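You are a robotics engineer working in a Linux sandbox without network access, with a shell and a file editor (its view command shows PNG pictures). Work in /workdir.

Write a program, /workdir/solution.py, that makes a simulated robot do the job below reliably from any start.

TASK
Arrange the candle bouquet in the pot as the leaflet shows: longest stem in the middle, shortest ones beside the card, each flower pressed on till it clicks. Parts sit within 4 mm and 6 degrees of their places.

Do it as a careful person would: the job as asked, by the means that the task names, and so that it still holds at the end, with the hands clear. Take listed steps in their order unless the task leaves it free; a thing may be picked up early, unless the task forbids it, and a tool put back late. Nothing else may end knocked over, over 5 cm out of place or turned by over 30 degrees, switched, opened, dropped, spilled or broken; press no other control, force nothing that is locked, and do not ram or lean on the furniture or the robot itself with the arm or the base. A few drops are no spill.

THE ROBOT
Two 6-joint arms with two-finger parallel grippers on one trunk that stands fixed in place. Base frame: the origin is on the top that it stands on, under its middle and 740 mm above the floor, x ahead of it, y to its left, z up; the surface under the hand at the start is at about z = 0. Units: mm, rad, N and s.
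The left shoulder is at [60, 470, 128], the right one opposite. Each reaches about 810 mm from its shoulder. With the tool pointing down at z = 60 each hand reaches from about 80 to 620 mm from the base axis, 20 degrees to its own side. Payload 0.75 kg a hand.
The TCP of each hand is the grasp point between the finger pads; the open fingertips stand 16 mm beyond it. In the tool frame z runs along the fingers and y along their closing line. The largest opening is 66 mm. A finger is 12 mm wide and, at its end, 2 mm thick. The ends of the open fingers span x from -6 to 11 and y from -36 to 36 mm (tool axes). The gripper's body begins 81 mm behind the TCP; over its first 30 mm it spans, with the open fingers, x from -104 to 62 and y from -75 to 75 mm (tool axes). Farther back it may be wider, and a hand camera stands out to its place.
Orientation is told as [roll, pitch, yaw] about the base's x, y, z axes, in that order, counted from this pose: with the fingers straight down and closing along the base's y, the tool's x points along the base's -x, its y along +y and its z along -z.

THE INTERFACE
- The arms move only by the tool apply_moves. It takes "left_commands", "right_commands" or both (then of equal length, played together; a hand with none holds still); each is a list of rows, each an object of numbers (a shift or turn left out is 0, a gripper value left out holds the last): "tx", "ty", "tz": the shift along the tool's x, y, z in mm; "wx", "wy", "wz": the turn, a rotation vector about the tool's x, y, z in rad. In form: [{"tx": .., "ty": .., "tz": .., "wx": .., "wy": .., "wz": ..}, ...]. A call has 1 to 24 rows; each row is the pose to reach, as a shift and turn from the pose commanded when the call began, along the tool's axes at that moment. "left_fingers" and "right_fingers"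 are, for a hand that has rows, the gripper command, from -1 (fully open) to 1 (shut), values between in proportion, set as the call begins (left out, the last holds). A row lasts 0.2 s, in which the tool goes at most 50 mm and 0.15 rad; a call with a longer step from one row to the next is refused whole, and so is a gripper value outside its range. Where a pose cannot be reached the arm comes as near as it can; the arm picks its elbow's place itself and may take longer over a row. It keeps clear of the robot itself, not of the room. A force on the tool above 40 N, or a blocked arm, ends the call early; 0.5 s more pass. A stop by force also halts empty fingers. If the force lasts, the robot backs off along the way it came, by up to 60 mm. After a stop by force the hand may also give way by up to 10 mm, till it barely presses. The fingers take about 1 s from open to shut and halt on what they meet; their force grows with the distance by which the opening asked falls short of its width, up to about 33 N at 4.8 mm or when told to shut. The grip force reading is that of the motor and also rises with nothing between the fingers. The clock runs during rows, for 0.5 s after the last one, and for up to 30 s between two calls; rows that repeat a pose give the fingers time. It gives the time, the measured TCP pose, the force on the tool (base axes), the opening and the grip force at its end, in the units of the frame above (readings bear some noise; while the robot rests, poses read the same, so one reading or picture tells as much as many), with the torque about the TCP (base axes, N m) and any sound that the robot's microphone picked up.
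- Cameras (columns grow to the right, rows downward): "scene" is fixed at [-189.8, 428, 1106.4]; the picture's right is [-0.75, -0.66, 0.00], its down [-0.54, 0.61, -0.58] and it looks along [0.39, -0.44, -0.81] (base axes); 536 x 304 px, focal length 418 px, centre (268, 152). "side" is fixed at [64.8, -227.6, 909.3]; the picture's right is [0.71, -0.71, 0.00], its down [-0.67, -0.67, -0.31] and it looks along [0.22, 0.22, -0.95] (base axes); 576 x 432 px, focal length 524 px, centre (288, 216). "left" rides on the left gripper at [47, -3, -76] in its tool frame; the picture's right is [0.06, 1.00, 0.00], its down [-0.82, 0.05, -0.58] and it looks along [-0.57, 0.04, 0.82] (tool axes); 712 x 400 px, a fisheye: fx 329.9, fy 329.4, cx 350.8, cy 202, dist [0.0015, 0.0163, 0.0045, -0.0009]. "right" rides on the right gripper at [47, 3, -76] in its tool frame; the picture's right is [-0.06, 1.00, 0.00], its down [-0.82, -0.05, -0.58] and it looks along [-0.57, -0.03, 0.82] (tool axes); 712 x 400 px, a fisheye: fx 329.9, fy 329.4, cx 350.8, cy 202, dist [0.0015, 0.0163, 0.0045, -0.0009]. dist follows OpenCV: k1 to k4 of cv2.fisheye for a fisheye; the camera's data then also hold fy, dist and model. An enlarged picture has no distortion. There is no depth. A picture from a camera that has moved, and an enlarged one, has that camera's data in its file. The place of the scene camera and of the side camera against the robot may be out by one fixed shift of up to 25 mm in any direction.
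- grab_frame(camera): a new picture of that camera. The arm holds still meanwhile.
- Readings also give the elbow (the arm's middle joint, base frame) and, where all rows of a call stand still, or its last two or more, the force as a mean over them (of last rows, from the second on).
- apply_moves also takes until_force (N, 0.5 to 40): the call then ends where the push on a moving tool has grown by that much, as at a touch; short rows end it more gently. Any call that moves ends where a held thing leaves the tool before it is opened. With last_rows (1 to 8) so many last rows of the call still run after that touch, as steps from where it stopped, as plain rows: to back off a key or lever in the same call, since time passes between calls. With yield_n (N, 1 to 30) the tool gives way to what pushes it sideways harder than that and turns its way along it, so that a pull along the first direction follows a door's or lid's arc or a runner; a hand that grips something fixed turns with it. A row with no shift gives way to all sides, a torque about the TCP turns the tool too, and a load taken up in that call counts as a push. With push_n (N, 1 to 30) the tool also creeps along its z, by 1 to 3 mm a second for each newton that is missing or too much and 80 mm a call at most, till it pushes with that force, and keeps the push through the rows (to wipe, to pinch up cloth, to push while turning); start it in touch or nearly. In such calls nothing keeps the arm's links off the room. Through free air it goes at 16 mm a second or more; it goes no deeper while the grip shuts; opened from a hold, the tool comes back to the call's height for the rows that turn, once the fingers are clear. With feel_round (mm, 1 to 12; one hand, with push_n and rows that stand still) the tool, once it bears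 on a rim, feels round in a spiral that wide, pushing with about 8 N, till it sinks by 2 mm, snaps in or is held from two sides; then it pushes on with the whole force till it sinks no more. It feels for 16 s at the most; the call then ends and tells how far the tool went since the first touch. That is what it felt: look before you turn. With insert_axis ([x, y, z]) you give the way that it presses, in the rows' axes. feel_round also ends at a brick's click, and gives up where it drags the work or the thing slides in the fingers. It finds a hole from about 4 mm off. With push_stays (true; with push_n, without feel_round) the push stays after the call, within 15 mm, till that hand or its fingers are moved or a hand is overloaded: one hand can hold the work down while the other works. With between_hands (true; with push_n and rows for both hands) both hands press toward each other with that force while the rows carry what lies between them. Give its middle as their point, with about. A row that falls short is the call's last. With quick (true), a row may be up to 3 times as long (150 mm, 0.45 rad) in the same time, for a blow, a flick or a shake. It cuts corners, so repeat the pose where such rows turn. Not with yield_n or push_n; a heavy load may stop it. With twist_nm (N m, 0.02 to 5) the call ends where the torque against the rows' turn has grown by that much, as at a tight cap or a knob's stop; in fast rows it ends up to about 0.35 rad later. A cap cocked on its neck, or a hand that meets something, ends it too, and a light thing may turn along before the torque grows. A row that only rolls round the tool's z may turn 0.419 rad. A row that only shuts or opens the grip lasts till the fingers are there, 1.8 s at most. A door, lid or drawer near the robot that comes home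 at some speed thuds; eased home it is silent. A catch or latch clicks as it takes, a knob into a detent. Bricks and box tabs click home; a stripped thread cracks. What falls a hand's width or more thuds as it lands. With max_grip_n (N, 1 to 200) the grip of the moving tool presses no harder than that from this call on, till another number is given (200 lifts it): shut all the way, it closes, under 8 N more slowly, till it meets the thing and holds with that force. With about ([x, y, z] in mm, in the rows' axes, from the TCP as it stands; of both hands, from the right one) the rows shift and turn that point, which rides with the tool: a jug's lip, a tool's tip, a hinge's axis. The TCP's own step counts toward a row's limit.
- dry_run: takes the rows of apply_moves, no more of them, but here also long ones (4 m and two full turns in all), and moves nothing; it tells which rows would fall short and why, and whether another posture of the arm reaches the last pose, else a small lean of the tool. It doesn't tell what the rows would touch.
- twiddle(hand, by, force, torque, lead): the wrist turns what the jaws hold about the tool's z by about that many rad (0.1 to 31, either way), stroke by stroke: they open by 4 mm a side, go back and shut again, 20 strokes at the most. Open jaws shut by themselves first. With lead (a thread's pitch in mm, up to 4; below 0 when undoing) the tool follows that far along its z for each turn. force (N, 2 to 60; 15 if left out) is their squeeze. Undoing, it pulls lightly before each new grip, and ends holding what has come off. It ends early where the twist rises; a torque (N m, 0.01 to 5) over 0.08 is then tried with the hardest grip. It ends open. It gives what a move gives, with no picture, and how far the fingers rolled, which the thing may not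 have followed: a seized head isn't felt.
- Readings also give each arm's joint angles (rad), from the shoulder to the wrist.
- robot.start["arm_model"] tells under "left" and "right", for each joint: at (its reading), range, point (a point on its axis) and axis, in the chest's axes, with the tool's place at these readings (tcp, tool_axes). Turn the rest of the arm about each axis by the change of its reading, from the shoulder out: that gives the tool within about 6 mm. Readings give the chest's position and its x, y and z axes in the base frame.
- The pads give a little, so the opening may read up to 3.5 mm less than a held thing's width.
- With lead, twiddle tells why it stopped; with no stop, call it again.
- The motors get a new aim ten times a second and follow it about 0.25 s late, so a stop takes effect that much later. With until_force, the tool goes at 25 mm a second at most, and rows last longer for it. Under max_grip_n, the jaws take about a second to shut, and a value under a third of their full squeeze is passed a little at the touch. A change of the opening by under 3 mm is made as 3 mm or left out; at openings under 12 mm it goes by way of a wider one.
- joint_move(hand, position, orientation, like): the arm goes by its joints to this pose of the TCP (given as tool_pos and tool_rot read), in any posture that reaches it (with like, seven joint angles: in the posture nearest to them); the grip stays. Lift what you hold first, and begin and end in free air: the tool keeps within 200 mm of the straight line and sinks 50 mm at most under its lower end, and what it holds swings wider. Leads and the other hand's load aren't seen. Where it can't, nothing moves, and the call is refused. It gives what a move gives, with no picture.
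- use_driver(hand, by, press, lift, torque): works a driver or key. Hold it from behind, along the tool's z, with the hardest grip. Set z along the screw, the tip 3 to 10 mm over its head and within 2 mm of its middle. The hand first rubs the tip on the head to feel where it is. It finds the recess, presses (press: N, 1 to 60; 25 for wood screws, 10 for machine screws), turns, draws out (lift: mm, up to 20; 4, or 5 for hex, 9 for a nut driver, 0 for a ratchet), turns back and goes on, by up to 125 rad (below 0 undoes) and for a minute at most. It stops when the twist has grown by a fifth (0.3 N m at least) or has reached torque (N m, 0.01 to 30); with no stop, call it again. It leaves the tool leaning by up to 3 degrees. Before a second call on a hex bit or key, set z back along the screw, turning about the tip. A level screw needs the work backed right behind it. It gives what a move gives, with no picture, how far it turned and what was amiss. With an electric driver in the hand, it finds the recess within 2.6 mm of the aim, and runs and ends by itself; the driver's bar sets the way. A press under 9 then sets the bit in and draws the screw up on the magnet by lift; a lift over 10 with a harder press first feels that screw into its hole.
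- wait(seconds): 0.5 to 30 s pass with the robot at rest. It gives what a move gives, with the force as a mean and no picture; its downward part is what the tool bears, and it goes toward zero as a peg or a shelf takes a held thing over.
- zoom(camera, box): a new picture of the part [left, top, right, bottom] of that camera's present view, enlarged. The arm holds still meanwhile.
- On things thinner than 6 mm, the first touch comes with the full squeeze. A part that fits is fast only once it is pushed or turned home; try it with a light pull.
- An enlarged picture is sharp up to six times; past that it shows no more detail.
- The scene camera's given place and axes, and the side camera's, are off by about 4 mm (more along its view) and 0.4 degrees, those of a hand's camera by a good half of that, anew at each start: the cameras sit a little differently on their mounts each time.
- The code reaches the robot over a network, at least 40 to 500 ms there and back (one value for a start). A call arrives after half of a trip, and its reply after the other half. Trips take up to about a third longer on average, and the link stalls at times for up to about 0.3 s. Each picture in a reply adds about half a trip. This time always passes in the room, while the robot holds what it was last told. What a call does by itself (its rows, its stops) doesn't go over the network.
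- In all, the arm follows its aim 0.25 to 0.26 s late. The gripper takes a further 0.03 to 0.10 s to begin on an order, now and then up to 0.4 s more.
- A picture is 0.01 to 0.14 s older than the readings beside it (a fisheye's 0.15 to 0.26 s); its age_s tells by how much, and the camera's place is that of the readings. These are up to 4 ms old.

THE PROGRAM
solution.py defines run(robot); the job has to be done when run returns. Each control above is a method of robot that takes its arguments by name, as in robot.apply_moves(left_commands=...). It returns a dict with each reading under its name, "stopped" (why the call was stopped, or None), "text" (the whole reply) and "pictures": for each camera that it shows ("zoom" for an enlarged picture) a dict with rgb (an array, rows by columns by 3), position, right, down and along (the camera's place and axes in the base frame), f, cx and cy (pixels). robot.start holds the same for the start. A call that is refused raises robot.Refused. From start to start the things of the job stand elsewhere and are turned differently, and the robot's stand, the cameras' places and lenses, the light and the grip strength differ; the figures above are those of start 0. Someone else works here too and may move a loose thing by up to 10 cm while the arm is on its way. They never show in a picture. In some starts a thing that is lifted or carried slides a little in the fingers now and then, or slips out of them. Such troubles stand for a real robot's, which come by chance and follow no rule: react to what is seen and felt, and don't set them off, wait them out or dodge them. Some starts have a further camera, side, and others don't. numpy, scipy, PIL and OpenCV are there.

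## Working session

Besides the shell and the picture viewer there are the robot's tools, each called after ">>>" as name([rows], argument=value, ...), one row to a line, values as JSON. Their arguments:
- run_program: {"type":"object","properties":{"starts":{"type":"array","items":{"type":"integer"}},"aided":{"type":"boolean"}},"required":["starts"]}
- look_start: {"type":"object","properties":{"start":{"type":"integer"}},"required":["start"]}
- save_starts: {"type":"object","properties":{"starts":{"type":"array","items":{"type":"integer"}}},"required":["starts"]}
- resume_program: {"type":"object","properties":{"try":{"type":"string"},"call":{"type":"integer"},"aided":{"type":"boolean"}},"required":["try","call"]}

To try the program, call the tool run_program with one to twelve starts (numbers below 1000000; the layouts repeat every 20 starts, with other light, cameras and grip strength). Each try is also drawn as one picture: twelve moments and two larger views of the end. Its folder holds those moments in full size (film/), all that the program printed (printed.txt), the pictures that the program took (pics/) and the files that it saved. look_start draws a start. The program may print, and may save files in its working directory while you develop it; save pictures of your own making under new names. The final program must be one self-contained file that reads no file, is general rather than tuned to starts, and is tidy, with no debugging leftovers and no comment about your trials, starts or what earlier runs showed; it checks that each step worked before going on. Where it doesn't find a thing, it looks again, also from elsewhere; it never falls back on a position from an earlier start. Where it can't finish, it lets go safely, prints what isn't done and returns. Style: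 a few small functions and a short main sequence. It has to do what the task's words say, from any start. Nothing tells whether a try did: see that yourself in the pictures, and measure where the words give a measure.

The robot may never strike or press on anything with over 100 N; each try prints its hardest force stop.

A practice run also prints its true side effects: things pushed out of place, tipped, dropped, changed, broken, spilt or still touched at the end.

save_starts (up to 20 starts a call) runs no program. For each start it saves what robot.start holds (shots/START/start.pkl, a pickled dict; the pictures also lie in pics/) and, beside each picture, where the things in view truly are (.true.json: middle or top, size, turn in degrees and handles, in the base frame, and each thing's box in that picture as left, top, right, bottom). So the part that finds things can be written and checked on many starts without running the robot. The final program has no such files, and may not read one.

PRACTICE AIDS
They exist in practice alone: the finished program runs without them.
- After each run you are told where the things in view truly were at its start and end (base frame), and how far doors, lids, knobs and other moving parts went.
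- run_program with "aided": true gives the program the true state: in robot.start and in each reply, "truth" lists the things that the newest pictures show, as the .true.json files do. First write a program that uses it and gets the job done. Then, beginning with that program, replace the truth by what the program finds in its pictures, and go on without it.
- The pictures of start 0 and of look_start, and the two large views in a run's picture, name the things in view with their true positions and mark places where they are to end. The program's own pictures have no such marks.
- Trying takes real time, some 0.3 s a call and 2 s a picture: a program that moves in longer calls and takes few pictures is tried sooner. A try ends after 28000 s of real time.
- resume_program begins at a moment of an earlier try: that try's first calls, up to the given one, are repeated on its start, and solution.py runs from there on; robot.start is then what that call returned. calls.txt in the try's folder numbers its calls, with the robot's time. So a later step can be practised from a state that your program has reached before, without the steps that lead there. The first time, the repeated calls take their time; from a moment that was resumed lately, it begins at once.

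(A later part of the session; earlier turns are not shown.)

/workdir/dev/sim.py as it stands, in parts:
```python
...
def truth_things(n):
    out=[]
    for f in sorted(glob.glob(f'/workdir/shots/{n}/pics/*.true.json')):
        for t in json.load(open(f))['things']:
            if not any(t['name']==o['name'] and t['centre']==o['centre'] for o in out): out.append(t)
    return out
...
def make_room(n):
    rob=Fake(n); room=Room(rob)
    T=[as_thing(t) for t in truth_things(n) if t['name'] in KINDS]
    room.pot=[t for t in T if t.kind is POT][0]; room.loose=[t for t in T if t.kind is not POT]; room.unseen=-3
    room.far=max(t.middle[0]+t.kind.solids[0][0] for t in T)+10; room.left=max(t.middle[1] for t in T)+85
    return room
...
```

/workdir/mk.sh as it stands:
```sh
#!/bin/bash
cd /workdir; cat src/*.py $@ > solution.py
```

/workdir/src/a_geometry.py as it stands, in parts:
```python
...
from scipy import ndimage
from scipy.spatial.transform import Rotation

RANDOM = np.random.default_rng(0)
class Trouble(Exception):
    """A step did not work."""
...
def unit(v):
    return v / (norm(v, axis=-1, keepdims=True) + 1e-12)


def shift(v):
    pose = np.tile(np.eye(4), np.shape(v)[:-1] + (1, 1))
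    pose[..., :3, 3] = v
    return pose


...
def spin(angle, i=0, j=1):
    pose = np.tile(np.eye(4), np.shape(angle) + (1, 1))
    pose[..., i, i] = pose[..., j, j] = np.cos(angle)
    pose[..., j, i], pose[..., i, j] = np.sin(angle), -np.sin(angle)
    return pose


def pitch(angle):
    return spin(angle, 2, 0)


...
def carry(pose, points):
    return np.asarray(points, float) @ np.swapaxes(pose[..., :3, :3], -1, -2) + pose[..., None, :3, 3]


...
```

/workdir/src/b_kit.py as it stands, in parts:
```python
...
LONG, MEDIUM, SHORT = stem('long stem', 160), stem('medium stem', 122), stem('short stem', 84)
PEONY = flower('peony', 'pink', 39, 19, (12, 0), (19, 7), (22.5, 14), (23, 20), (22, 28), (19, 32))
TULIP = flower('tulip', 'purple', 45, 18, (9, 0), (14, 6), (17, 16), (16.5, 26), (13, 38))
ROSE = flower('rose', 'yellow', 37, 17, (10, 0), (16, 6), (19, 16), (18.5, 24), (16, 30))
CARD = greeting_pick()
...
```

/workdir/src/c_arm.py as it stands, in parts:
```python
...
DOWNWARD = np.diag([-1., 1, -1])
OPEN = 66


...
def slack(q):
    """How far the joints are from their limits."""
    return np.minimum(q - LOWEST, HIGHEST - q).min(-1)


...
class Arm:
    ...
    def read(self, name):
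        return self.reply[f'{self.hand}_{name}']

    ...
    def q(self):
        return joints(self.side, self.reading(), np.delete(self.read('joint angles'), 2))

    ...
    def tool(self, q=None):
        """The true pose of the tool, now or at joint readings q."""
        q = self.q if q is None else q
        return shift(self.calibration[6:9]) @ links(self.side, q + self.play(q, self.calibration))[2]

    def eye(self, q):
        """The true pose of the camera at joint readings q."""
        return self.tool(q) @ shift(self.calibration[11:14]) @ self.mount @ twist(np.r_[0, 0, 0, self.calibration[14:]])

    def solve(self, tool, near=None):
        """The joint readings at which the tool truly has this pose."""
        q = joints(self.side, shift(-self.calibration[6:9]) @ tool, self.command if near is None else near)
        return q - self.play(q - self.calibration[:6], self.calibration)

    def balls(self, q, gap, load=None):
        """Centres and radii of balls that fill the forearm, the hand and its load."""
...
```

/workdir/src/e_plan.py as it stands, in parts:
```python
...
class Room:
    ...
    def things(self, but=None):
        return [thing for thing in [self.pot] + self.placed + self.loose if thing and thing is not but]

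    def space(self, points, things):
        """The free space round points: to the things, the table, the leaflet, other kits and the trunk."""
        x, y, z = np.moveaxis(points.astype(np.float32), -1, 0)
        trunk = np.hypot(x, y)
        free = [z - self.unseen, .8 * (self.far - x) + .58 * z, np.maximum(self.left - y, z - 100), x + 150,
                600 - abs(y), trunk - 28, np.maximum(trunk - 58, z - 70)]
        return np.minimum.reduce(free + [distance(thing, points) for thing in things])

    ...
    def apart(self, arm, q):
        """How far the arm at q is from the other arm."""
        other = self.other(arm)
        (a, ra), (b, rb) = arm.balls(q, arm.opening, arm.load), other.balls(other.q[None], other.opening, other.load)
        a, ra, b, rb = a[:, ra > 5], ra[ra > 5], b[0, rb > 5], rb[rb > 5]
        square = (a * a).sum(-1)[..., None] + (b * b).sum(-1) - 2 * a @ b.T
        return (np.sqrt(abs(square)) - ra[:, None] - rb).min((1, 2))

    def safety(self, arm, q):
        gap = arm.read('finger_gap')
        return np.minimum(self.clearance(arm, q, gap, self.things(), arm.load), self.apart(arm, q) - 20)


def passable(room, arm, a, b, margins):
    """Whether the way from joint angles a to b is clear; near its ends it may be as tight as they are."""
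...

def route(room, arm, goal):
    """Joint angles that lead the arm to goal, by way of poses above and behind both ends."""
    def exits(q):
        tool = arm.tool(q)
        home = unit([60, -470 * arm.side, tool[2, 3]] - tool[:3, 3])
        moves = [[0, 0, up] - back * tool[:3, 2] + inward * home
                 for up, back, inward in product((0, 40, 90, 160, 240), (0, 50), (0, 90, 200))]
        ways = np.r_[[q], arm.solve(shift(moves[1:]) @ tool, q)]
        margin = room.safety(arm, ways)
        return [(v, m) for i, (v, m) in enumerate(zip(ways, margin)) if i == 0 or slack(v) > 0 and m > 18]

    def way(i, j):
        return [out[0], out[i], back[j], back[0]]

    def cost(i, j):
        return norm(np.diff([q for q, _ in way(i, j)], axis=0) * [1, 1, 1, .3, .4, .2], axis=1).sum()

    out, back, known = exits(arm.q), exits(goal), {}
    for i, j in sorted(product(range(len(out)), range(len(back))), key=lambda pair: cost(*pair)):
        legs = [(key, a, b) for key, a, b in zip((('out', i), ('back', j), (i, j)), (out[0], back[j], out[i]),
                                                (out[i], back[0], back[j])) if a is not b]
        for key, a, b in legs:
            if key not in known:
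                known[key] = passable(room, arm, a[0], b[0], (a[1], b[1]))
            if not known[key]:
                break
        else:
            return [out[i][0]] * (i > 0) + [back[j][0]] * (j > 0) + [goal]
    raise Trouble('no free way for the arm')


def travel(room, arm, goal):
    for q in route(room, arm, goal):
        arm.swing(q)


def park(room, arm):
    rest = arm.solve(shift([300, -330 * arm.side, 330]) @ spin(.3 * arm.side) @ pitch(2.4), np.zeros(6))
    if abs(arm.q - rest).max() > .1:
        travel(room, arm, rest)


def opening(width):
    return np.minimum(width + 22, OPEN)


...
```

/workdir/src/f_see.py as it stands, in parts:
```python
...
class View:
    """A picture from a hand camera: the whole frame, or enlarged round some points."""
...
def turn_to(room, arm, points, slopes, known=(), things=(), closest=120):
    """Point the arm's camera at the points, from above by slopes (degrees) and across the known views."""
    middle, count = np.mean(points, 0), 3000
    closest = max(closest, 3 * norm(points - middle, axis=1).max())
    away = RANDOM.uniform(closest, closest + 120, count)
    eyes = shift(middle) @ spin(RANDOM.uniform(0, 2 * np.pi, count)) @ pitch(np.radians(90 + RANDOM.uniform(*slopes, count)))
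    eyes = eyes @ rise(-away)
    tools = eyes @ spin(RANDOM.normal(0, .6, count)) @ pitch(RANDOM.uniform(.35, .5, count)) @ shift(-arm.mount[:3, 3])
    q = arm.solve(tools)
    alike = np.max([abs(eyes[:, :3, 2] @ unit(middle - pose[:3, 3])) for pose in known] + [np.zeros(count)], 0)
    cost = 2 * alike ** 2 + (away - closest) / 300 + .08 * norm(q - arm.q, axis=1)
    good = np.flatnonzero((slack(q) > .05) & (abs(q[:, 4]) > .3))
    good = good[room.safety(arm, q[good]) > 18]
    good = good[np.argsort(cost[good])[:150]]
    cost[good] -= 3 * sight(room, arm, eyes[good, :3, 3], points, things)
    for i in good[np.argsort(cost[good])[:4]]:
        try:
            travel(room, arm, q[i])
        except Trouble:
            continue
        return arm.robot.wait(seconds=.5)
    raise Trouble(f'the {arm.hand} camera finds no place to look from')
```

```bash
cd /workdir && cat dev/rec.py dev/t1.py dev/sim.py dev/mont.py
```

```text
# ---- development only
import pickle, os, json, time, sys
np.set_printoptions(suppress=True,linewidth=200,precision=1)
LOG=open('log.txt','w')
def log(*a): print(*a,file=LOG,flush=True)
class Rec:
    def __init__(s,robot): s.r=robot; s.start=robot.start; s.Refused=robot.Refused; s.n=0; s.truth=robot.start.get('truth'); s.last=robot.start; s.calls=[]
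    def __getattr__(s,name):
        def f(**kw):
            s.n+=1; r=getattr(s.r,name)(**kw); s.truth=r.get('truth',s.truth)
            if 'time_s' in r: s.last=r
            if r.get('stopped') or r.get('heard'): log('  #',s.n,name,r.get('stopped'),r.get('heard'))
            for p in r.get('pictures',{}).values(): s.rgb=p['rgb']
            return r
        return f
_init=View.__init__
def _view(s,arm,points=None):
    _init(s,arm,points); s.n=arm.robot.n; s.truth=arm.robot.truth
    os.makedirs('views',exist_ok=True); cv2.imwrite(f'views/{s.n:04d}.png',arm.robot.rgb[...,::-1])
    pickle.dump(dict(hand=arm.hand,q=s.q,camera=s.camera,offset=s.offset,pose=s.pose,white=arm.white,truth=s.truth,tool=arm.tool(),cal=arm.calibration),open(f'views/{s.n:04d}.pkl','wb'))
View.__init__=_view
KINDS={'long flower stem':LONG,'medium flower stem':MEDIUM,'short flower stem':SHORT,'greeting pick':CARD,'pink peony candle':PEONY,'purple tulip candle':TULIP,'yellow rose candle':ROSE,'terracotta pot':POT,'stem block':BLOCK}
def as_thing(t):
    k=KINDS[t['name']]; c=np.array(t['centre']); y=np.radians(t['yaw'])
    if k is POT: return Thing(k,shift([c[0],c[1],75])@spin(y))
    if k is BLOCK: return Thing(k,shift([c[0],c[1],0])@spin(y+np.pi/2))
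    if t['tilt']>45: return Thing(k,pointing(c,np.array([np.cos(y),np.sin(y),0]))@rise(-k.length/2))
    return Thing(k,shift(c)@spin(y)@rise(-k.length/2))
def true(robot,kind,near):
    L=[t for t in robot.truth or [] if KINDS.get(t['name']) is kind]
    if not L: return None
    t=min(L,key=lambda t:norm(np.array(t['centre'])-near)); return t['centre'],t['yaw'],t['tilt'],t['foot_top_z']
CAL3={'left':[-0.009, 0.00191, 0.00305, 0.02689, 0.00977, -0.00562, 4.47181, 3.61146, 2.41428, -0.00122, 0.0022, 0.59334, 0.17581, 0.08445, -0.00086, -0.00031, -0.00024],
'right':[0.0197, -0.001, 0.00422, -0.06911, -0.05174, -0.03063, -10.23534, 3.16924, 3.68913, 0.00749, 0.00175, -0.03921, 1.09014, 3.94686, -0.00711, 0.00262, 0.00101]}
def truth_room(robot):
    room=Room(robot); T=[as_thing(t) for t in robot.start['truth'] if t['name'] in KINDS]
    room.pot=[t for t in T if t.kind is POT][0]; room.loose=[t for t in T if t.kind is not POT]; room.unseen=-3
    room.far=max(t.middle[0]+t.kind.solids[0][0] for t in T)+10; room.left=max(t.middle[1] for t in T)+85
    return room
def run(robot):
    robot=Rec(robot); room=truth_room(robot); L,R=room.arms
    for a in room.arms: a.calibration=np.array(CAL3[a.hand]); park(room,a); View(a)
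    def ends(t): return carry(t.pose,[[0,0,0],[0,0,t.kind.length],[20,0,20],[-20,0,20],[0,20,20],[0,-20,20]])
    for t in room.loose:
        if t.kind in(PEONY,TULIP,ROSE):
            known=[]
            for sl in((8,16),(8,16),(35,50),(35,50),(75,88)):
                try: turn_to(room,R,ends(t),sl,known[-1:],room.things(t))
                except Trouble as e: log(e); continue
                v=View(R,ends(t)); known.append(v.pose); log(v.n,t.kind.name,sl,true(robot,t.kind,t.middle))
    park(room,R)
    card=[t for t in room.loose if t.kind is CARD][0]; known=[]
    for sl in((8,16),(8,16),(35,50),(35,50),(75,88)):
        turn_to(room,L,ends(card),sl,known[-1:],room.things(card)); v=View(L,ends(card)); known.append(v.pose); log(v.n,'card')
    # edge grip from the front, lift, show the back to the right hand
    G=card.pose@spin(np.pi/2)@holds([53],[55],[7])[0]; log(G)
    L.grip(56); travel(room,L,L.solve(G@rise(-40))); L.settle(G,-20*G[:3,2],tries=2); View(L,ends(card))
    L.grip(0); L.grip(0); log('gap',L.read('finger_gap'),L.read('gripper_force')); View(L,ends(card)); log(true(robot,CARD,card.middle))
    room.loose.remove(card); L.load=Thing(CARD,inv(L.tool())@card.pose); L.slide(rise(40)@L.tool(),6)
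    goal=room.pot.pose@shift([*SLOT,0]); T=goal@inv(L.load.pose)
    travel(room,L,L.solve(rise(30)@T)); P=carry(goal,[[0,0,0],[0,0,95]])
    turn_to(room,R,P,(15,30),[shift(goal[:3,3]+[0,-100,0])@np.eye(4)],room.things()); View(R,P)
    turn_to(room,R,P,(20,35),[L.eye(L.q)],room.things()); View(R,P)
    L.settle(rise(5)@T,[0,0,20]); P=carry(goal,[[0,0,-5],[0,0,70]]); View(R,P); View(L,P); log(true(robot,CARD,goal[:3,3]))
    L.lower(rise(-30)@T,8); log(L.tool()[:3,3]-T[:3,3],L.read('force')); View(R,P); log(true(robot,CARD,goal[:3,3]))
    L.grip(56); View(R,P); log(true(robot,CARD,goal[:3,3]))
    L.slide(L.tool()@rise(-50)); View(L,P)
import glob,json,pickle,time,sys
exec(''.join(open(f).read() for f in sorted(glob.glob('/workdir/src/*.py'))))
np.set_printoptions(suppress=True,linewidth=200,precision=1)
KINDS={'long flower stem':LONG,'medium flower stem':MEDIUM,'short flower stem':SHORT,'greeting pick':CARD,'pink peony candle':PEONY,'purple tulip candle':TULIP,'yellow rose candle':ROSE,'terracotta pot':POT,'stem block':BLOCK}
def truth_things(n):
    out=[]
    for f in sorted(glob.glob(f'/workdir/shots/{n}/pics/*.true.json')):
        for t in json.load(open(f))['things']:
            if not any(t['name']==o['name'] and t['centre']==o['centre'] for o in out): out.append(t)
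    return out
def as_thing(t):
    k=KINDS[t['name']]; c=np.array(t['centre']); y=np.radians(t['yaw'])
    if k is POT: return Thing(k,shift([c[0],c[1],75])@spin(y))
    if k is BLOCK: return Thing(k,shift([c[0],c[1],0])@spin(y+np.pi/2))
    if t['tilt']>45: return Thing(k,pointing(c,np.array([np.cos(y),np.sin(y),0]))@rise(-k.length/2))
    return Thing(k,shift(c)@spin(y)@rise(-k.length/2))
def make_room(n):
    rob=Fake(n); room=Room(rob)
    T=[as_thing(t) for t in truth_things(n) if t['name'] in KINDS]
    room.pot=[t for t in T if t.kind is POT][0]; room.loose=[t for t in T if t.kind is not POT]; room.unseen=-3
    room.far=max(t.middle[0]+t.kind.solids[0][0] for t in T)+10; room.left=max(t.middle[1] for t in T)+85
    return room
def load_view(run,n):
    d=pickle.load(open(f'/workdir/runs/{run}/views/{n:04d}.pkl','rb')); v=View.__new__(View); v.__dict__.update(d); v.n=n
    v.rgb=cv2.imread(f'/workdir/runs/{run}/views/{n:04d}.png')[...,::-1]; v.tone=(tones(v.rgb)-d['white']).astype(np.float32); return v
def overlay(v,kind,pose,reach=2,im=None):
    im=v.rgb[...,::-1].copy() if im is None else im; f=edges(v,pose,kind,reach); uv=v.project(f[:,:3]); sc=v.camera['f']/carry(inv(v.pose),f[:,:3])[:,2]
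    for p,r,s in zip(uv,f,sc):
        cv2.circle(im,tuple(np.round(p).astype(int)),2,(0,255,0) if np.isfinite(r[5]) else (255,0,0) if r[6] else (0,0,255),-1)
        if np.isfinite(r[5]): cv2.line(im,tuple(np.round(p).astype(int)),tuple(np.round(p+r[3:5]*r[5]*s).astype(int)),(0,255,255),1)
    return im
def sheet(ims,cols,w,out='/tmp/m.png'):
    ims=[cv2.resize(i[::-1,::-1],(w,w*i.shape[0]//i.shape[1]),interpolation=cv2.INTER_AREA) for i in ims]; h=max(i.shape[0] for i in ims); ims=[np.pad(i,((0,h-i.shape[0]),(0,0),(0,0))) for i in ims]
    while len(ims)%cols: ims.append(ims[0]*0)
    cv2.imwrite(out,np.vstack([np.hstack(ims[i:i+cols]) for i in range(0,len(ims),cols)]))
def true_thing(v,kind,near):
    L=[t for t in v.truth if KINDS.get(t['name']) is kind]
    return as_thing(min(L,key=lambda t:norm(np.array(t['centre'])-near))) if L else None

class Fake:
    class Refused(Exception): pass
    def __init__(s,n): s.start=pickle.load(open(f'/workdir/shots/{n}/start.pkl','rb')); s.r=dict(s.start); s.r['stopped']=None; s.moves=0; s.cmd={}
    def put(s,h,q):
        s.cmd[h]=q; q=q+SAG; T=links(SIDES[h],q)[2]; s.r=dict(s.r); s.r[h+'_tool_pos']=T[:3,3]; s.r[h+'_tool_rot']=Rotation.from_matrix(T[:3,:3]@DOWNWARD).as_euler('xyz'); s.r[h+'_joint angles']=np.insert(q,2,0); s.moves+=1; return s.r
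    def joint_move(s,hand,position,orientation,like): return s.put(hand,np.delete(like,2))
    def wait(s,seconds): return s.r
    def apply_moves(s,**kw):
        for h in SIDES:
            if h+'_commands' in kw:
                r=kw[h+'_commands'][-1]; q=s.cmd[h]; s.r=dict(s.r); s.r[h+'_finger_gap']=33*(1-kw[h+'_fingers'])
                return s.put(h,joints(SIDES[h],links(SIDES[h],q)[2]@twist([r[k] for k in('tx','ty','tz','wx','wy','wz')]),q))
import cv2,numpy as np,sys
def mont(files,out,cols=2,w=None,rot=False):
    ims=[cv2.imread(f) for f in files]
    if rot: ims=[i[::-1,::-1].copy() for i in ims]
    w=w or max(i.shape[1] for i in ims)
    ims=[cv2.resize(i,(w,int(i.shape[0]*w/i.shape[1])),interpolation=cv2.INTER_CUBIC if w>i.shape[1] else cv2.INTER_AREA) for i in ims]
    h=max(i.shape[0] for i in ims)
    ims=[np.pad(i,((0,h-i.shape[0]),(0,0),(0,0))) for i in ims]
    for i,f in zip(ims,files): cv2.putText(i,f.split('/')[-1][:-4],(4,16),0,0.5,(0,0,255),1)
    while len(ims)%cols: ims.append(ims[0]*0)
    cv2.imwrite(out,np.vstack([np.hstack(ims[i:i+cols]) for i in range(0,len(ims),cols)]))
if __name__=='__main__':
    a=sys.argv[1:]
    rot='-r' in a
    if rot: a.remove('-r')
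    mont(a[2:],'/tmp/m.png',int(a[0]),int(a[1]) or None,rot)
```

```bash
cd /workdir && python3 dev/mont.py 2 800 start0/pics/000_scene.png start0/pics/000_side.png start0/pics/000_left.png start0/pics/000_right.png && python3 - <<'E'
import sys; sys.path.insert(0,'dev')
exec(open('dev/sim.py').read())
for t in truth_things(3): print({k:v for k,v in t.items() if k!='box'})
E
ls runs runs/*/ | head -80
```

```text
{'name': 'terracotta pot', 'centre': [355.0, -20.0, 38.0], 'size': [124.0, 124.0, 75.0], 'yaw': -87.0, 'tilt': 0, 'foot_top_z': [0.0, 75.0]}
{'name': 'long flower stem', 'centre': [288.0, 196.0, 86.0], 'size': [29.0, 16.0, 160.0], 'yaw': -69.0, 'tilt': 2, 'foot_top_z': [6.0, 166.0]}
{'name': 'medium flower stem', 'centre': [309.0, 142.0, 67.0], 'size': [29.0, 16.0, 122.0], 'yaw': -69.0, 'tilt': 0, 'foot_top_z': [6.0, 128.0]}
{'name': 'medium flower stem', 'centre': [233.0, 172.0, 67.0], 'size': [29.0, 16.0, 122.0], 'yaw': -69.0, 'tilt': 0, 'foot_top_z': [6.0, 128.0]}
{'name': 'short flower stem', 'centre': [253.0, 120.0, 48.0], 'size': [29.0, 16.0, 84.0], 'yaw': -69.0, 'tilt': 0, 'foot_top_z': [6.0, 91.0]}
{'name': 'short flower stem', 'centre': [177.0, 150.0, 48.0], 'size': [29.0, 16.0, 84.0], 'yaw': -69.0, 'tilt': 0, 'foot_top_z': [6.0, 91.0]}
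{'name': 'greeting pick', 'centre': [197.0, 98.0, 38.0], 'size': [42.0, 4.0, 64.0], 'yaw': -69.0, 'tilt': 0, 'foot_top_z': [6.0, 70.0]}
{'name': 'pink peony candle', 'centre': [359.0, -159.0, 20.0], 'size': [46.0, 46.0, 39.0], 'yaw': -134.0, 'tilt': 0, 'foot_top_z': [0.0, 39.0]}
{'name': 'purple tulip candle', 'centre': [227.0, -81.0, 17.0], 'size': [34.0, 34.0, 45.0], 'yaw': 168.0, 'tilt': 90, 'foot_top_z': [0.0, 34.0]}
{'name': 'purple tulip candle', 'centre': [261.0, -229.0, 17.0], 'size': [34.0, 34.0, 45.0], 'yaw': 69.0, 'tilt': 90, 'foot_top_z': [0.0, 34.0]}
{'name': 'yellow rose candle', 'centre': [157.0, -96.0, 19.0], 'size': [38.0, 38.0, 37.0], 'yaw': -111.0, 'tilt': 0, 'foot_top_z': [0.0, 37.0]}
{'name': 'yellow rose candle', 'centre': [71.0, -99.0, 19.0], 'size': [38.0, 38.0, 37.0], 'yaw': -24.0, 'tilt': 0, 'foot_top_z': [0.0, 37.0]}
{'name': 'stem block', 'centre': [243.0, 146.0, 14.0], 'size': [110.0, 170.0, 28.0], 'yaw': -69.0, 'tilt': 0, 'foot_top_z': [0.0, 28.0]}
{'name': 'leaflet', 'centre': [602.0, -126.0, 133.0], 'size': [420.0, 193.0, 265.0], 'yaw': -90.0, 'tilt': 0, 'foot_top_z': [0.0, 265.0]}
{'name': 'brass-footed wick', 'centre': [230.0, 325.0, 45.0], 'size': [16.0, 16.0, 90.0], 'yaw': -90.0, 'tilt': 0, 'foot_top_z': [0.0, 90.0]}
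{'name': 'yellow wax layer', 'centre': [320.0, 340.0, 8.0], 'size': [186.0, 52.0, 16.0], 'yaw': -90.0, 'tilt': 0, 'foot_top_z': [0.0, 16.0]}
runs:
002_start3
003_start3
004_start3
005_start3
005_start5
006_start3
007_start3
008_start3
009_start3
010_start3
011_start3
012_start3

runs/002_start3/:
calls.txt
film
film.png
pics
printed.txt
solution.py

runs/003_start3/:
calls.txt
film
film.png
pics
printed.txt
solution.py

runs/004_start3/:
calls.txt
film
film.png
pics
printed.txt
solution.py

runs/005_start3/:
calls.txt
film
film.png
log.pkl
pics
poses.pkl
printed.txt
solution.py

runs/005_start5/:
calls.txt
film
film.png
log.pkl
pics
poses.pkl
printed.txt
solution.py

runs/006_start3/:
calls.txt
film
film.png
log.pkl
pics
pos.txt
printed.txt
solution.py

runs/007_start3/:
calls.txt
film
film.png
log.pkl
pics
printed.txt
solution.py

runs/008_start3/:
calls.txt
film
```

View /tmp/m.png

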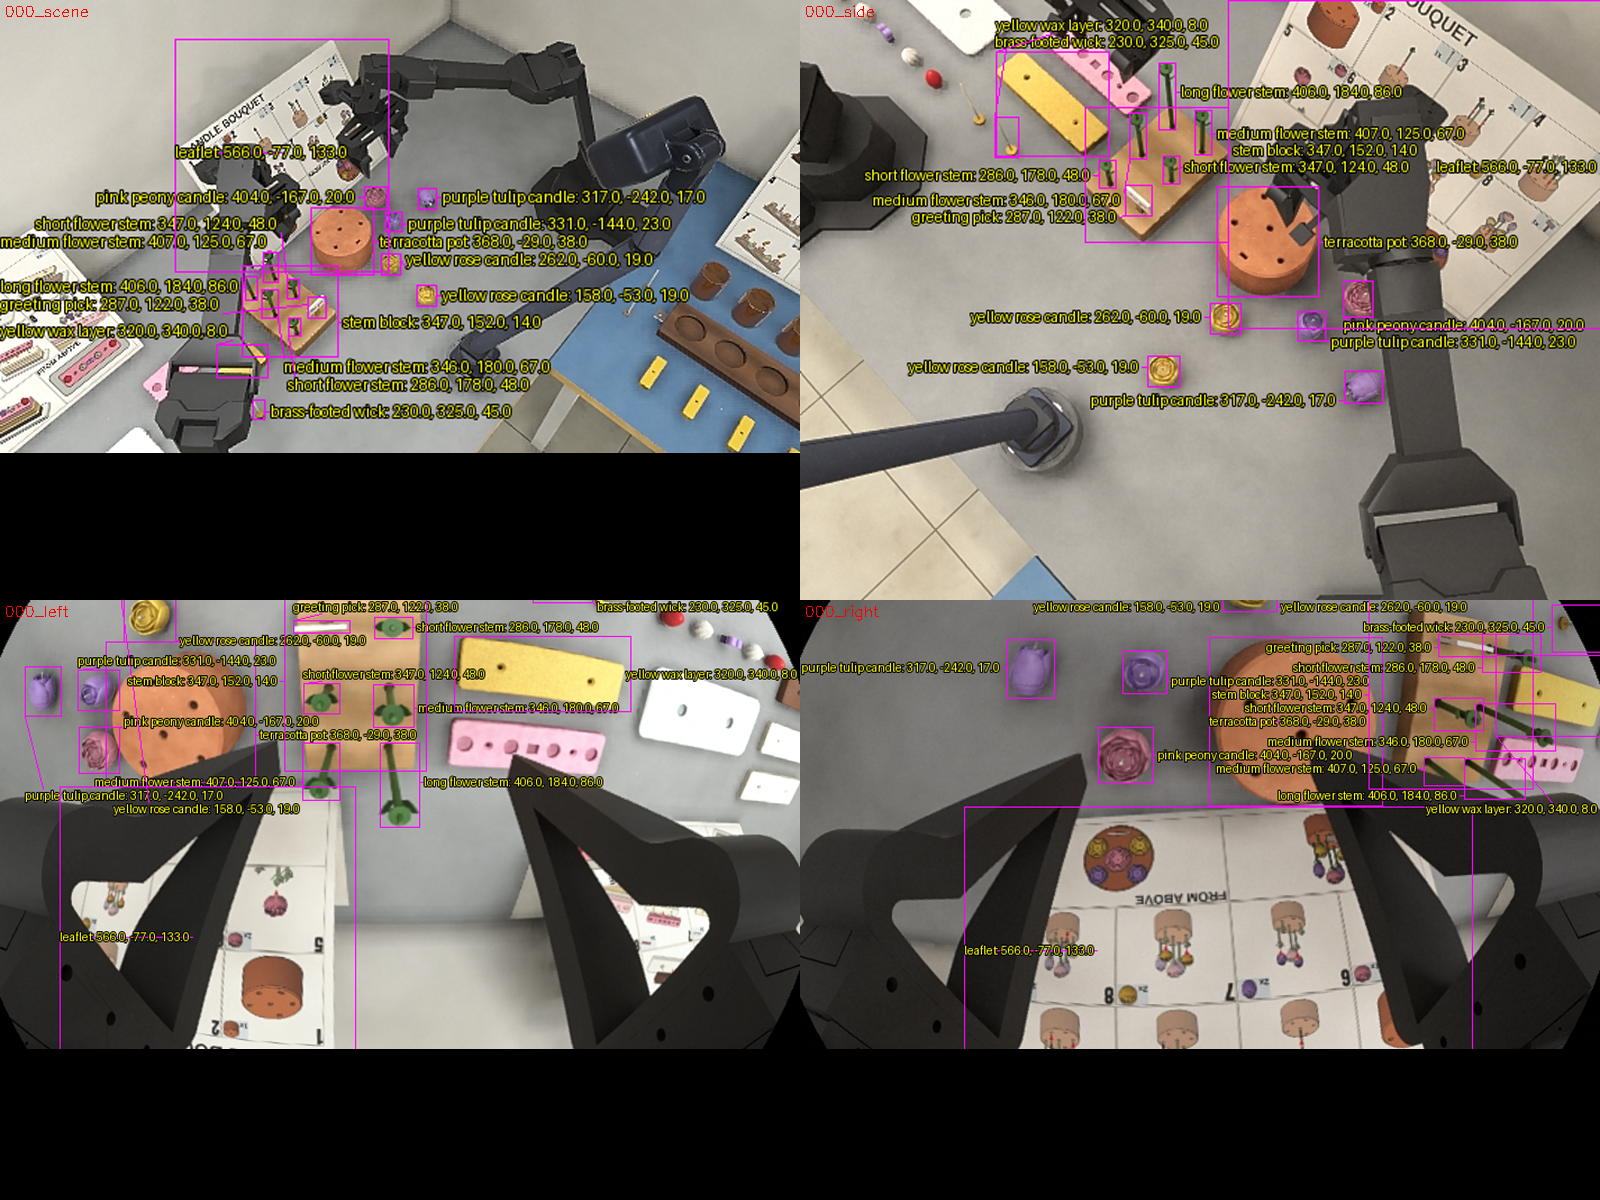

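```bash
cd /workdir && python3 - <<'E'
import re
s=open('src/b_kit.py').read()
s=s.replace("(12, 0), (19, 7), (22.5, 14), (23, 20), (22, 28), (19, 32))","(13, 0), (21.9, 8.8), (23.1, 14), (23.3, 20), (22.1, 26), (20.3, 30))")
s=s.replace("(9, 0), (14, 6), (17, 16), (16.5, 26), (13, 38))","(10.5, 0), (15.9, 10.1), (16.6, 17), (16.5, 24), (15.4, 31), (12.2, 38))")
s=s.replace("(10, 0), (16, 6), (19, 16), (18.5, 24), (16, 30))","(10.3, 0), (17, 9.5), (18.8, 15), (19.1, 21), (18, 27), (17.5, 29.3))")
open('src/b_kit.py','w').write(s)
exec(open('dev/sim.py').read())
room=make_room(3)
for arm in room.arms:
    rest = arm.solve(shift([300, -330 * arm.side, 330]) @ spin(.3 * arm.side) @ pitch(2.4), np.zeros(6))
    c,r=arm.balls(rest[None],66)
    f=room.space(c,room.things())-r
    i=f[0].argmin(); print(rest.round(2).tolist(),i,c[0,i],f[0,i],room.apart(arm,rest[None]))
    print(c[0,:6])
E
cat runs/012_start3/printed.txt | tail -20; cat runs/012_start3/log.txt | tail; cat runs/012_start3/calls.txt | tail -5
```

```text
[0.73, -0.67, 1.98, -0.32, 1.15, 0.46] 0 [-44.2 563.9 399.9] -5.93304443359375 [314.]
[[-44.2 563.9 399.9]
 [ -8.3 531.6 412.8]
 [ 27.6 499.2 425.7]
 [ 63.4 466.9 438.6]
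 [ 99.3 434.6 451.5]
 [135.2 402.2 464.4]]
[0.73, -0.67, 1.98, -0.32, 1.15, 0.46] 0 [ -44.2 -563.9  399.9] -5.93304443359375 [333.5]
[[ -44.2 -563.9  399.9]
 [  -8.3 -531.6  412.8]
 [  27.6 -499.2  425.7]
 [  63.4 -466.9  438.6]
 [  99.3 -434.6  451.5]
 [ 135.2 -402.2  464.4]]
Traceback (most recent call last):
  File "solution.py", line 729, in run
    turn_to(room,L,ends(card),sl,known[-1:],room.things(card)); v=View(L,ends(card)); known.append(v.pose); log(v.n,'card')
    ~~~~~~~^^^^^^^^^^^^^^^^^^^^^^^^^^^^^^^^^^^^^^^^^^^^^^^^^^^
  File "solution.py", line 672, in turn_to
    raise Trouble(f'the {arm.hand} camera finds no place to look from')
<run_path>.Trouble: the left camera finds no place to look from
78 rose (8, 16) ([157.0, -96.0, 19.0], -111.0, 0, [0.0, 37.0])
83 rose (35, 50) ([157.0, -96.0, 19.0], -111.0, 0, [0.0, 37.0])
87 rose (35, 50) ([157.0, -96.0, 19.0], -111.0, 0, [0.0, 37.0])
91 rose (75, 88) ([157.0, -96.0, 19.0], -111.0, 0, [0.0, 37.0])
95 rose (8, 16) ([71.0, -99.0, 19.0], -24.0, 0, [0.0, 37.0])
100 rose (8, 16) ([71.0, -99.0, 19.0], -24.0, 0, [0.0, 37.0])
105 rose (35, 50) ([71.0, -99.0, 19.0], -24.0, 0, [0.0, 37.0])
109 rose (35, 50) ([71.0, -99.0, 19.0], -24.0, 0, [0.0, 37.0])
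113 rose (75, 88) ([71.0, -99.0, 19.0], -24.0, 0, [0.0, 37.0])
118 card
114 139.3 s joint_move
115 140.7 s joint_move
116 143.4 s joint_move
117 144.4 s wait
118 144.6 s zoom
```

View /workdir/runs/012_start3/film.png

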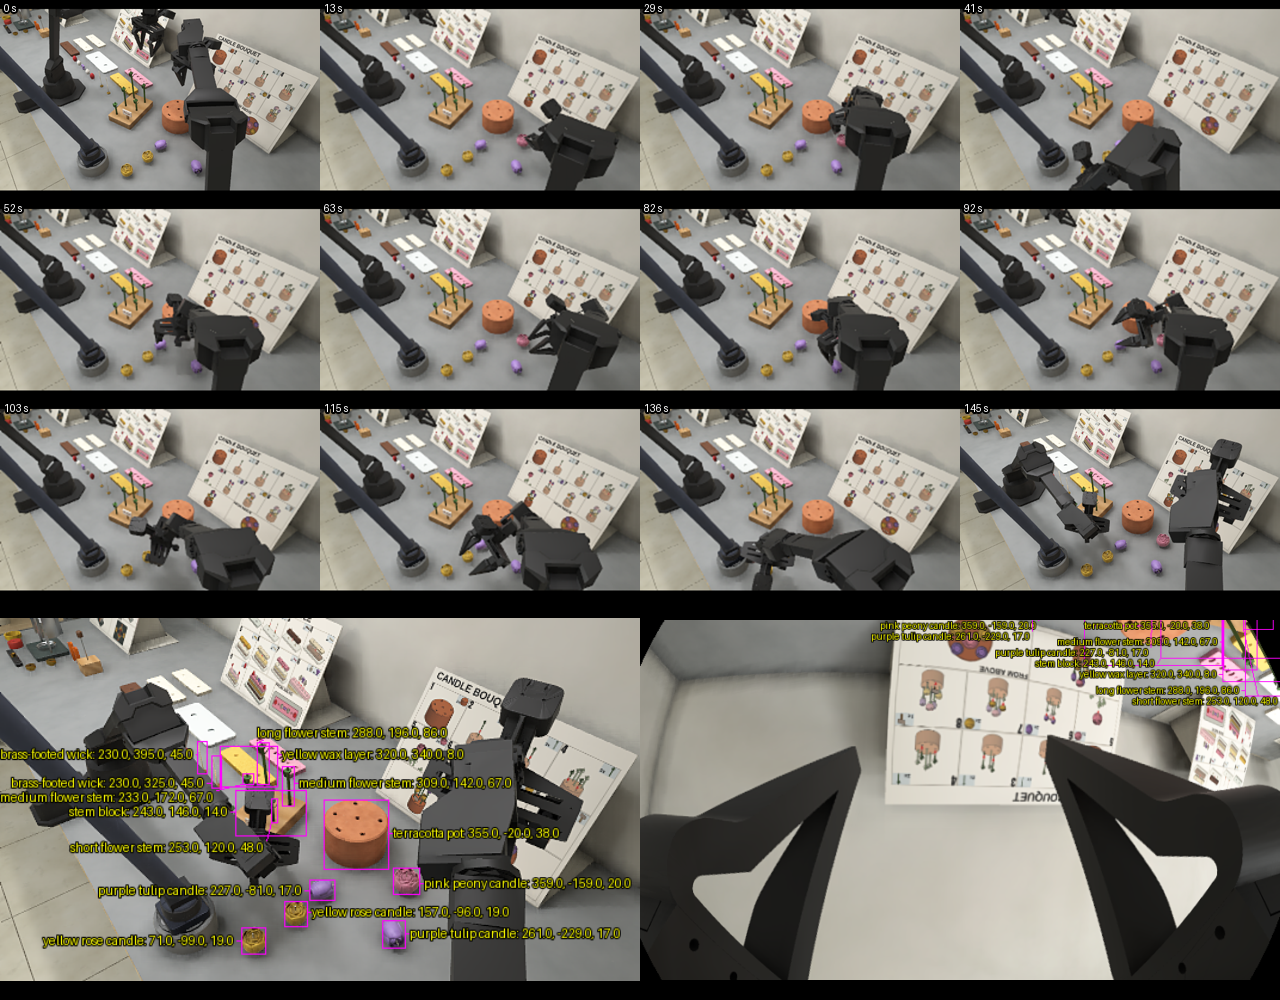

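```bash
cd /workdir && ls -la --time-style=full-iso runs/005_start3 runs/005_start5 | head -30; tail -2 runs/005_start3/calls.txt runs/005_start5/calls.txt; ls -la --time-style=full-iso runs/005_start3/pics | head -8;  ls -la --time-style=full-iso runs/005_start5/pics | head -8; ls -la --time-style=full-iso runs/012_start3/views | sed -n '4,6p;$p'; df -h /workdir | tail -1; du -sh runs/012_start3/*
```

```text
runs/005_start3:
total 81724
drwxr-xr-x  4 agent agent     4096 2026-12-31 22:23:41.575418055 +0000 .
drwxr-xr-x 14 agent agent     4096 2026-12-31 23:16:52.023570579 +0000 ..
-rw-r--r--  1 agent agent     2037 1970-01-01 00:00:00.000000000 +0000 calls.txt
drwxr-xr-x  2 agent agent     4096 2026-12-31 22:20:49.135409812 +0000 film
-rw-r--r--  1 agent agent  1518646 1970-01-01 00:00:00.000000000 +0000 film.png
-rw-r--r--  1 agent agent 82078848 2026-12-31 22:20:40.063409378 +0000 log.pkl
drwxr-xr-x  2 agent agent     4096 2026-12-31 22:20:38.622887211 +0000 pics
-rw-r--r--  1 agent agent    41174 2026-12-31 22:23:41.579328297 +0000 poses.pkl
-rw-r--r--  1 agent agent     7593 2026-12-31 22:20:37.588281950 +0000 printed.txt
-rw-r--r--  1 agent agent     5852 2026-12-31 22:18:37.927982222 +0000 solution.py

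runs/005_start5:
total 81760
drwxr-xr-x  4 agent agent     4096 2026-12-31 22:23:54.335418665 +0000 .
drwxr-xr-x 14 agent agent     4096 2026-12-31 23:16:52.023570579 +0000 ..
-rw-r--r--  1 agent agent     2036 1970-01-01 00:00:00.000000000 +0000 calls.txt
drwxr-xr-x  2 agent agent     4096 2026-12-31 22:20:56.111410145 +0000 film
-rw-r--r--  1 agent agent  1557897 1970-01-01 00:00:00.000000000 +0000 film.png
-rw-r--r--  1 agent agent 82078849 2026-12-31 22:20:48.707409791 +0000 log.pkl
drwxr-xr-x  2 agent agent     4096 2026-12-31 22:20:46.770048152 +0000 pics
-rw-r--r--  1 agent agent    41174 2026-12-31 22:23:54.339865992 +0000 poses.pkl
-rw-r--r--  1 agent agent     7561 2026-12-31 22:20:45.520297909 +0000 printed.txt
-rw-r--r--  1 agent agent     5852 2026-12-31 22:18:37.677628109 +0000 solution.py
total 35892
drwxr-xr-x 2 agent agent   4096 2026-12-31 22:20:38.622887211 +0000 .
drwxr-xr-x 4 agent agent   4096 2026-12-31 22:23:41.575418055 +0000 ..
-rw-r--r-- 1 agent agent    269 1970-01-01 00:00:00.000000000 +0000 000_left.json
-rw-r--r-- 1 agent agent 382842 1970-01-01 00:00:00.000000000 +0000 000_left.png
-rw-r--r-- 1 agent agent    272 1970-01-01 00:00:00.000000000 +0000 000_right.json
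-rw-r--r-- 1 agent agent 428525 1970-01-01 00:00:00.000000000 +0000 000_right.png
-rw-r--r-- 1 agent agent    194 1970-01-01 00:00:00.000000000 +0000 000_scene.json
total 33272
drwxr-xr-x 2 agent agent   4096 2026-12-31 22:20:46.770048152 +0000 .
drwxr-xr-x 4 agent agent   4096 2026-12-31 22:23:54.335418665 +0000 ..
-rw-r--r-- 1 agent agent    270 1970-01-01 00:00:00.000000000 +0000 000_left.json
-rw-r--r-- 1 agent agent 391512 1970-01-01 00:00:00.000000000 +0000 000_left.png
-rw-r--r-- 1 agent agent    273 1970-01-01 00:00:00.000000000 +0000 000_right.json
-rw-r--r-- 1 agent agent 370376 1970-01-01 00:00:00.000000000 +0000 000_right.png
-rw-r--r-- 1 agent agent    195 1970-01-01 00:00:00.000000000 +0000 000_scene.json
-rw-r--r-- 1 agent agent   3533 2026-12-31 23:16:54.907570717 +0000 0002.pkl
-rw-r--r-- 1 agent agent 400363 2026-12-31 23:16:54.903570717 +0000 0002.png
-rw-r--r-- 1 agent agent   3541 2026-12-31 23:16:57.127672108 +0000 0004.pkl
-rw-r--r-- 1 agent agent 654570 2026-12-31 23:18:49.635576201 +0000 0118.png
/dev/vda        252G  2.0G   80G   3% /
4.0K	runs/012_start3/calls.txt
2.9M	runs/012_start3/film
1.4M	runs/012_start3/film.png
4.0K	runs/012_start3/log.txt
21M	runs/012_start3/pics
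4.0K	runs/012_start3/printed.txt
36K	runs/012_start3/solution.py
19M	runs/012_start3/viewstail: option used in invalid context -- 2
```

```bash
cd /workdir && python3 - <<'E'
s=open('src/e_plan.py').read()
a=s.index('def route('); b=s.index('def travel(')
s=s[:a]+'''def route(room, arm, goal):
    """Joint angles that lead the arm to goal: the shortest free way through poses scattered round both ends."""
    ends = np.array([arm.q, goal])
    tools, (up, back, inward, fold) = arm.tool(ends), RANDOM.random((4, 70, 2, 1)) ** 2
    home = unit(([60, -470 * arm.side, 0] - tools[:, :3, 3]) * [1, 1, 0])
    near = arm.solve(shift(up * [0, 0, 280] - 100 * back * tools[:, :3, 2] + 220 * inward * home) @ tools, ends)
    nodes = np.r_[ends, (near + fold ** 2 * (REST - near)).reshape(-1, 6)]
    margin = room.safety(arm, nodes)
    keep = np.r_[0, 1, 2 + np.flatnonzero((margin[2:] > 18) & (slack(nodes[2:]) > 0))]
    nodes, margin, free = nodes[keep], margin[keep], set()
    cost = norm((nodes[:, None] - nodes) * [1, 1, 1, .3, .4, .2], axis=-1) + .4
    for _ in range(400):
        following, legs = dijkstra(cost, indices=1, return_predecessors=True)[1], [(0, 0)]
        if following[0] < 0:
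            break
        while legs[-1][1] != 1:
            legs.append((legs[-1][1], following[legs[-1][1]]))
        for i, j in legs[1:]:
            if (i, j) not in free and not passable(room, arm, nodes[i], nodes[j], margin[[i, j]]):
                cost[i, j] = cost[j, i] = np.inf
                break
            free.add((i, j))
        else:
            return [nodes[j] for _, j in legs[1:]]
    raise Trouble('no free way for the arm')


'''+s[b:]
a=s.index('def park('); b=s.index('def opening(')
s=s[:a]+'''def park(room, arm):
    if abs(arm.q - REST).max() > .1:
        travel(room, arm, REST)


'''+s[b:]
s=s.replace("600 - abs(y), trunk","np.maximum(600 - abs(y), z - 250), trunk")
open('src/e_plan.py','w').write(s)
s=open('src/c_arm.py').read()
s=s.replace("OPEN = 66\n","REST = np.array([.3, -.15, 1.35, 0, 1.75, 0])\nOPEN = 66\n")
open('src/c_arm.py','w').write(s)
s=open('src/a_geometry.py').read()
s=s.replace("from scipy.spatial","from scipy.sparse.csgraph import dijkstra\nfrom scipy.spatial")
open('src/a_geometry.py','w').write(s)
s=open('src/f_see.py').read()
s=s.replace("(slack(q) > .05) &","(slack(q) > .15) &").replace("[:4]]:\n        try","[:6]]:\n        try")
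open('src/f_see.py','w').write(s)
exec(open('dev/sim.py').read())
import time
for n in (3,4,11,18):
    room=make_room(n); L,R=room.arms
    for arm in room.arms:
        park(room,arm); print(arm.tool()[:3,3],room.safety(arm,arm.q[None]))
    t0=time.time(); m0=L.robot.moves; fails=0;k=0
    for t in room.loose:
        P=carry(t.pose,[[0,0,0],[0,0,t.kind.length]])
        for arm in room.arms:
          for sl in ((8,16),(30,50)):
            k+=1
            try: turn_to(room,arm,P,sl,[arm.eye(arm.q)],room.things(t))
            except Trouble as e: fails+=1; print(n,t.kind.name,t.middle,e)
          park(room,arm)
    print(n,k,fails,L.robot.moves-m0,time.time()-t0)
E
```

```text
[376.9 372.  346.1] [141.6]
[ 376.9 -372.   346.1] [141.6]
3 48 0 119 6.423270225524902
[376.9 372.  346.1] [141.6]
[ 376.9 -372.   346.1] [141.6]
4 48 0 121 6.579313039779663
[376.9 372.  346.1] [141.6]
[ 376.9 -372.   346.1] [141.6]
11 48 0 118 6.131769180297852
[376.9 372.  346.1] [141.6]
[ 376.9 -372.   346.1] [141.6]
18 48 0 114 5.47752833366394
```

```bash
cd /workdir && python3 - <<'E'
s=open('dev/t1.py').read()
a=s.index("    for t in room.loose:"); b=s.index("    card=[")
s=s[:a]+s[b:]
s=s.replace("for sl in((8,16),(8,16),(35,50),(35,50),(75,88)):","for sl in((15,30),(35,50),(35,50),(75,88)):")
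s+='''    View(R,P)
    for k in range(3):
        turn_to(room,R,P,(20,60),known[-2:],room.things()); v=View(R,P); known.append(v.pose)
        if k==0: park(room,L)
'''
open('dev/t1.py','w').write(s)
E
./mk.sh dev/rec.py dev/t1.py
```

```text
(no output)
```

>>> run_program(starts=[3], aided=true)

```text
start 3: the program ran to its end; ended at 84 s after 67 calls; force stops 0; side effects: none; picture: runs/013_start3/film.png
truly, at the start (base frame, mm): terracotta pot middle [355.0, -20.0, 38.0], turned -87.0 degrees; long flower stem middle [288.0, 196.0, 86.0], turned -69.0 degrees; medium flower stem middle [309.0, 142.0, 67.0], turned -69.0 degrees; medium flower stem middle [233.0, 172.0, 67.0], turned -69.0 degrees; short flower stem middle [253.0, 120.0, 48.0], turned -69.0 degrees; short flower stem middle [177.0, 150.0, 48.0], turned -69.0 degrees; greeting pick middle [197.0, 98.0, 38.0], turned -69.0 degrees; pink peony candle middle [359.0, -159.0, 20.0], turned -134.0 degrees; purple tulip candle middle [227.0, -81.0, 17.0], turned 168.0 degrees; purple tulip candle middle [261.0, -229.0, 17.0], turned 69.0 degrees; yellow rose candle middle [157.0, -96.0, 19.0], turned -111.0 degrees; yellow rose candle middle [71.0, -99.0, 19.0], turned -24.0 degrees; stem block middle [243.0, 146.0, 14.0], turned -69.0 degrees; leaflet middle [602.0, -126.0, 133.0], turned -90.0 degrees; brass-footed wick middle [230.0, 325.0, 45.0], turned -90.0 degrees; yellow wax layer middle [320.0, 340.0, 8.0], turned -90.0 degrees
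truly, at the end (base frame, mm): terracotta pot middle [355.0, -20.0, 38.0], turned -87.0 degrees; long flower stem middle [289.0, 197.0, 86.0], turned -69.0 degrees; medium flower stem middle [310.0, 142.0, 67.0], turned -69.0 degrees; medium flower stem middle [234.0, 173.0, 67.0], turned -69.0 degrees; short flower stem middle [254.0, 121.0, 48.0], turned -69.0 degrees; short flower stem middle [178.0, 152.0, 48.0], turned -69.0 degrees; greeting pick middle [310.0, -23.0, 77.0], turned -87.0 degrees; pink peony candle middle [359.0, -159.0, 20.0], turned -134.0 degrees; purple tulip candle middle [227.0, -81.0, 17.0], turned 168.0 degrees; purple tulip candle middle [261.0, -229.0, 17.0], turned 69.0 degrees; yellow rose candle middle [157.0, -96.0, 19.0], turned -111.0 degrees; yellow rose candle middle [71.0, -99.0, 19.0], turned -24.0 degrees; stem block middle [244.0, 147.0, 14.0], turned -69.0 degrees; leaflet middle [602.0, -126.0, 133.0], turned -90.0 degrees; pink wax layer middle [405.0, 340.0, 7.0], turned -90.0 degrees; yellow wax layer middle [320.0, 340.0, 8.0], turned -90.0 degrees
```

```bash
cd /workdir && cat runs/013_start3/log.txt && python3 dev/mont.py -r 5 380 runs/013_start3/views/*.png
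```

```text
8 card
12 card
16 card
20 card
[[ -0.5  -0.4   0.8 193.6]
 [ -0.2   0.9   0.3  96.7]
 [ -0.8   0.   -0.6  66. ]
 [  0.    0.    0.    1. ]]
gap 40.8 30.1
([198.0, 98.0, 38.0], -69.0, 1, [6.0, 70.0])
([308.0, -24.0, 110.0], -87.0, 1, [78.0, 142.0])
[  0.    0.1 -29.4] [0.3, -1.1, 2.9]
([309.0, -23.0, 77.0], -87.0, 1, [45.0, 109.0])
([309.0, -23.0, 77.0], -87.0, 0, [45.0, 109.0])
```

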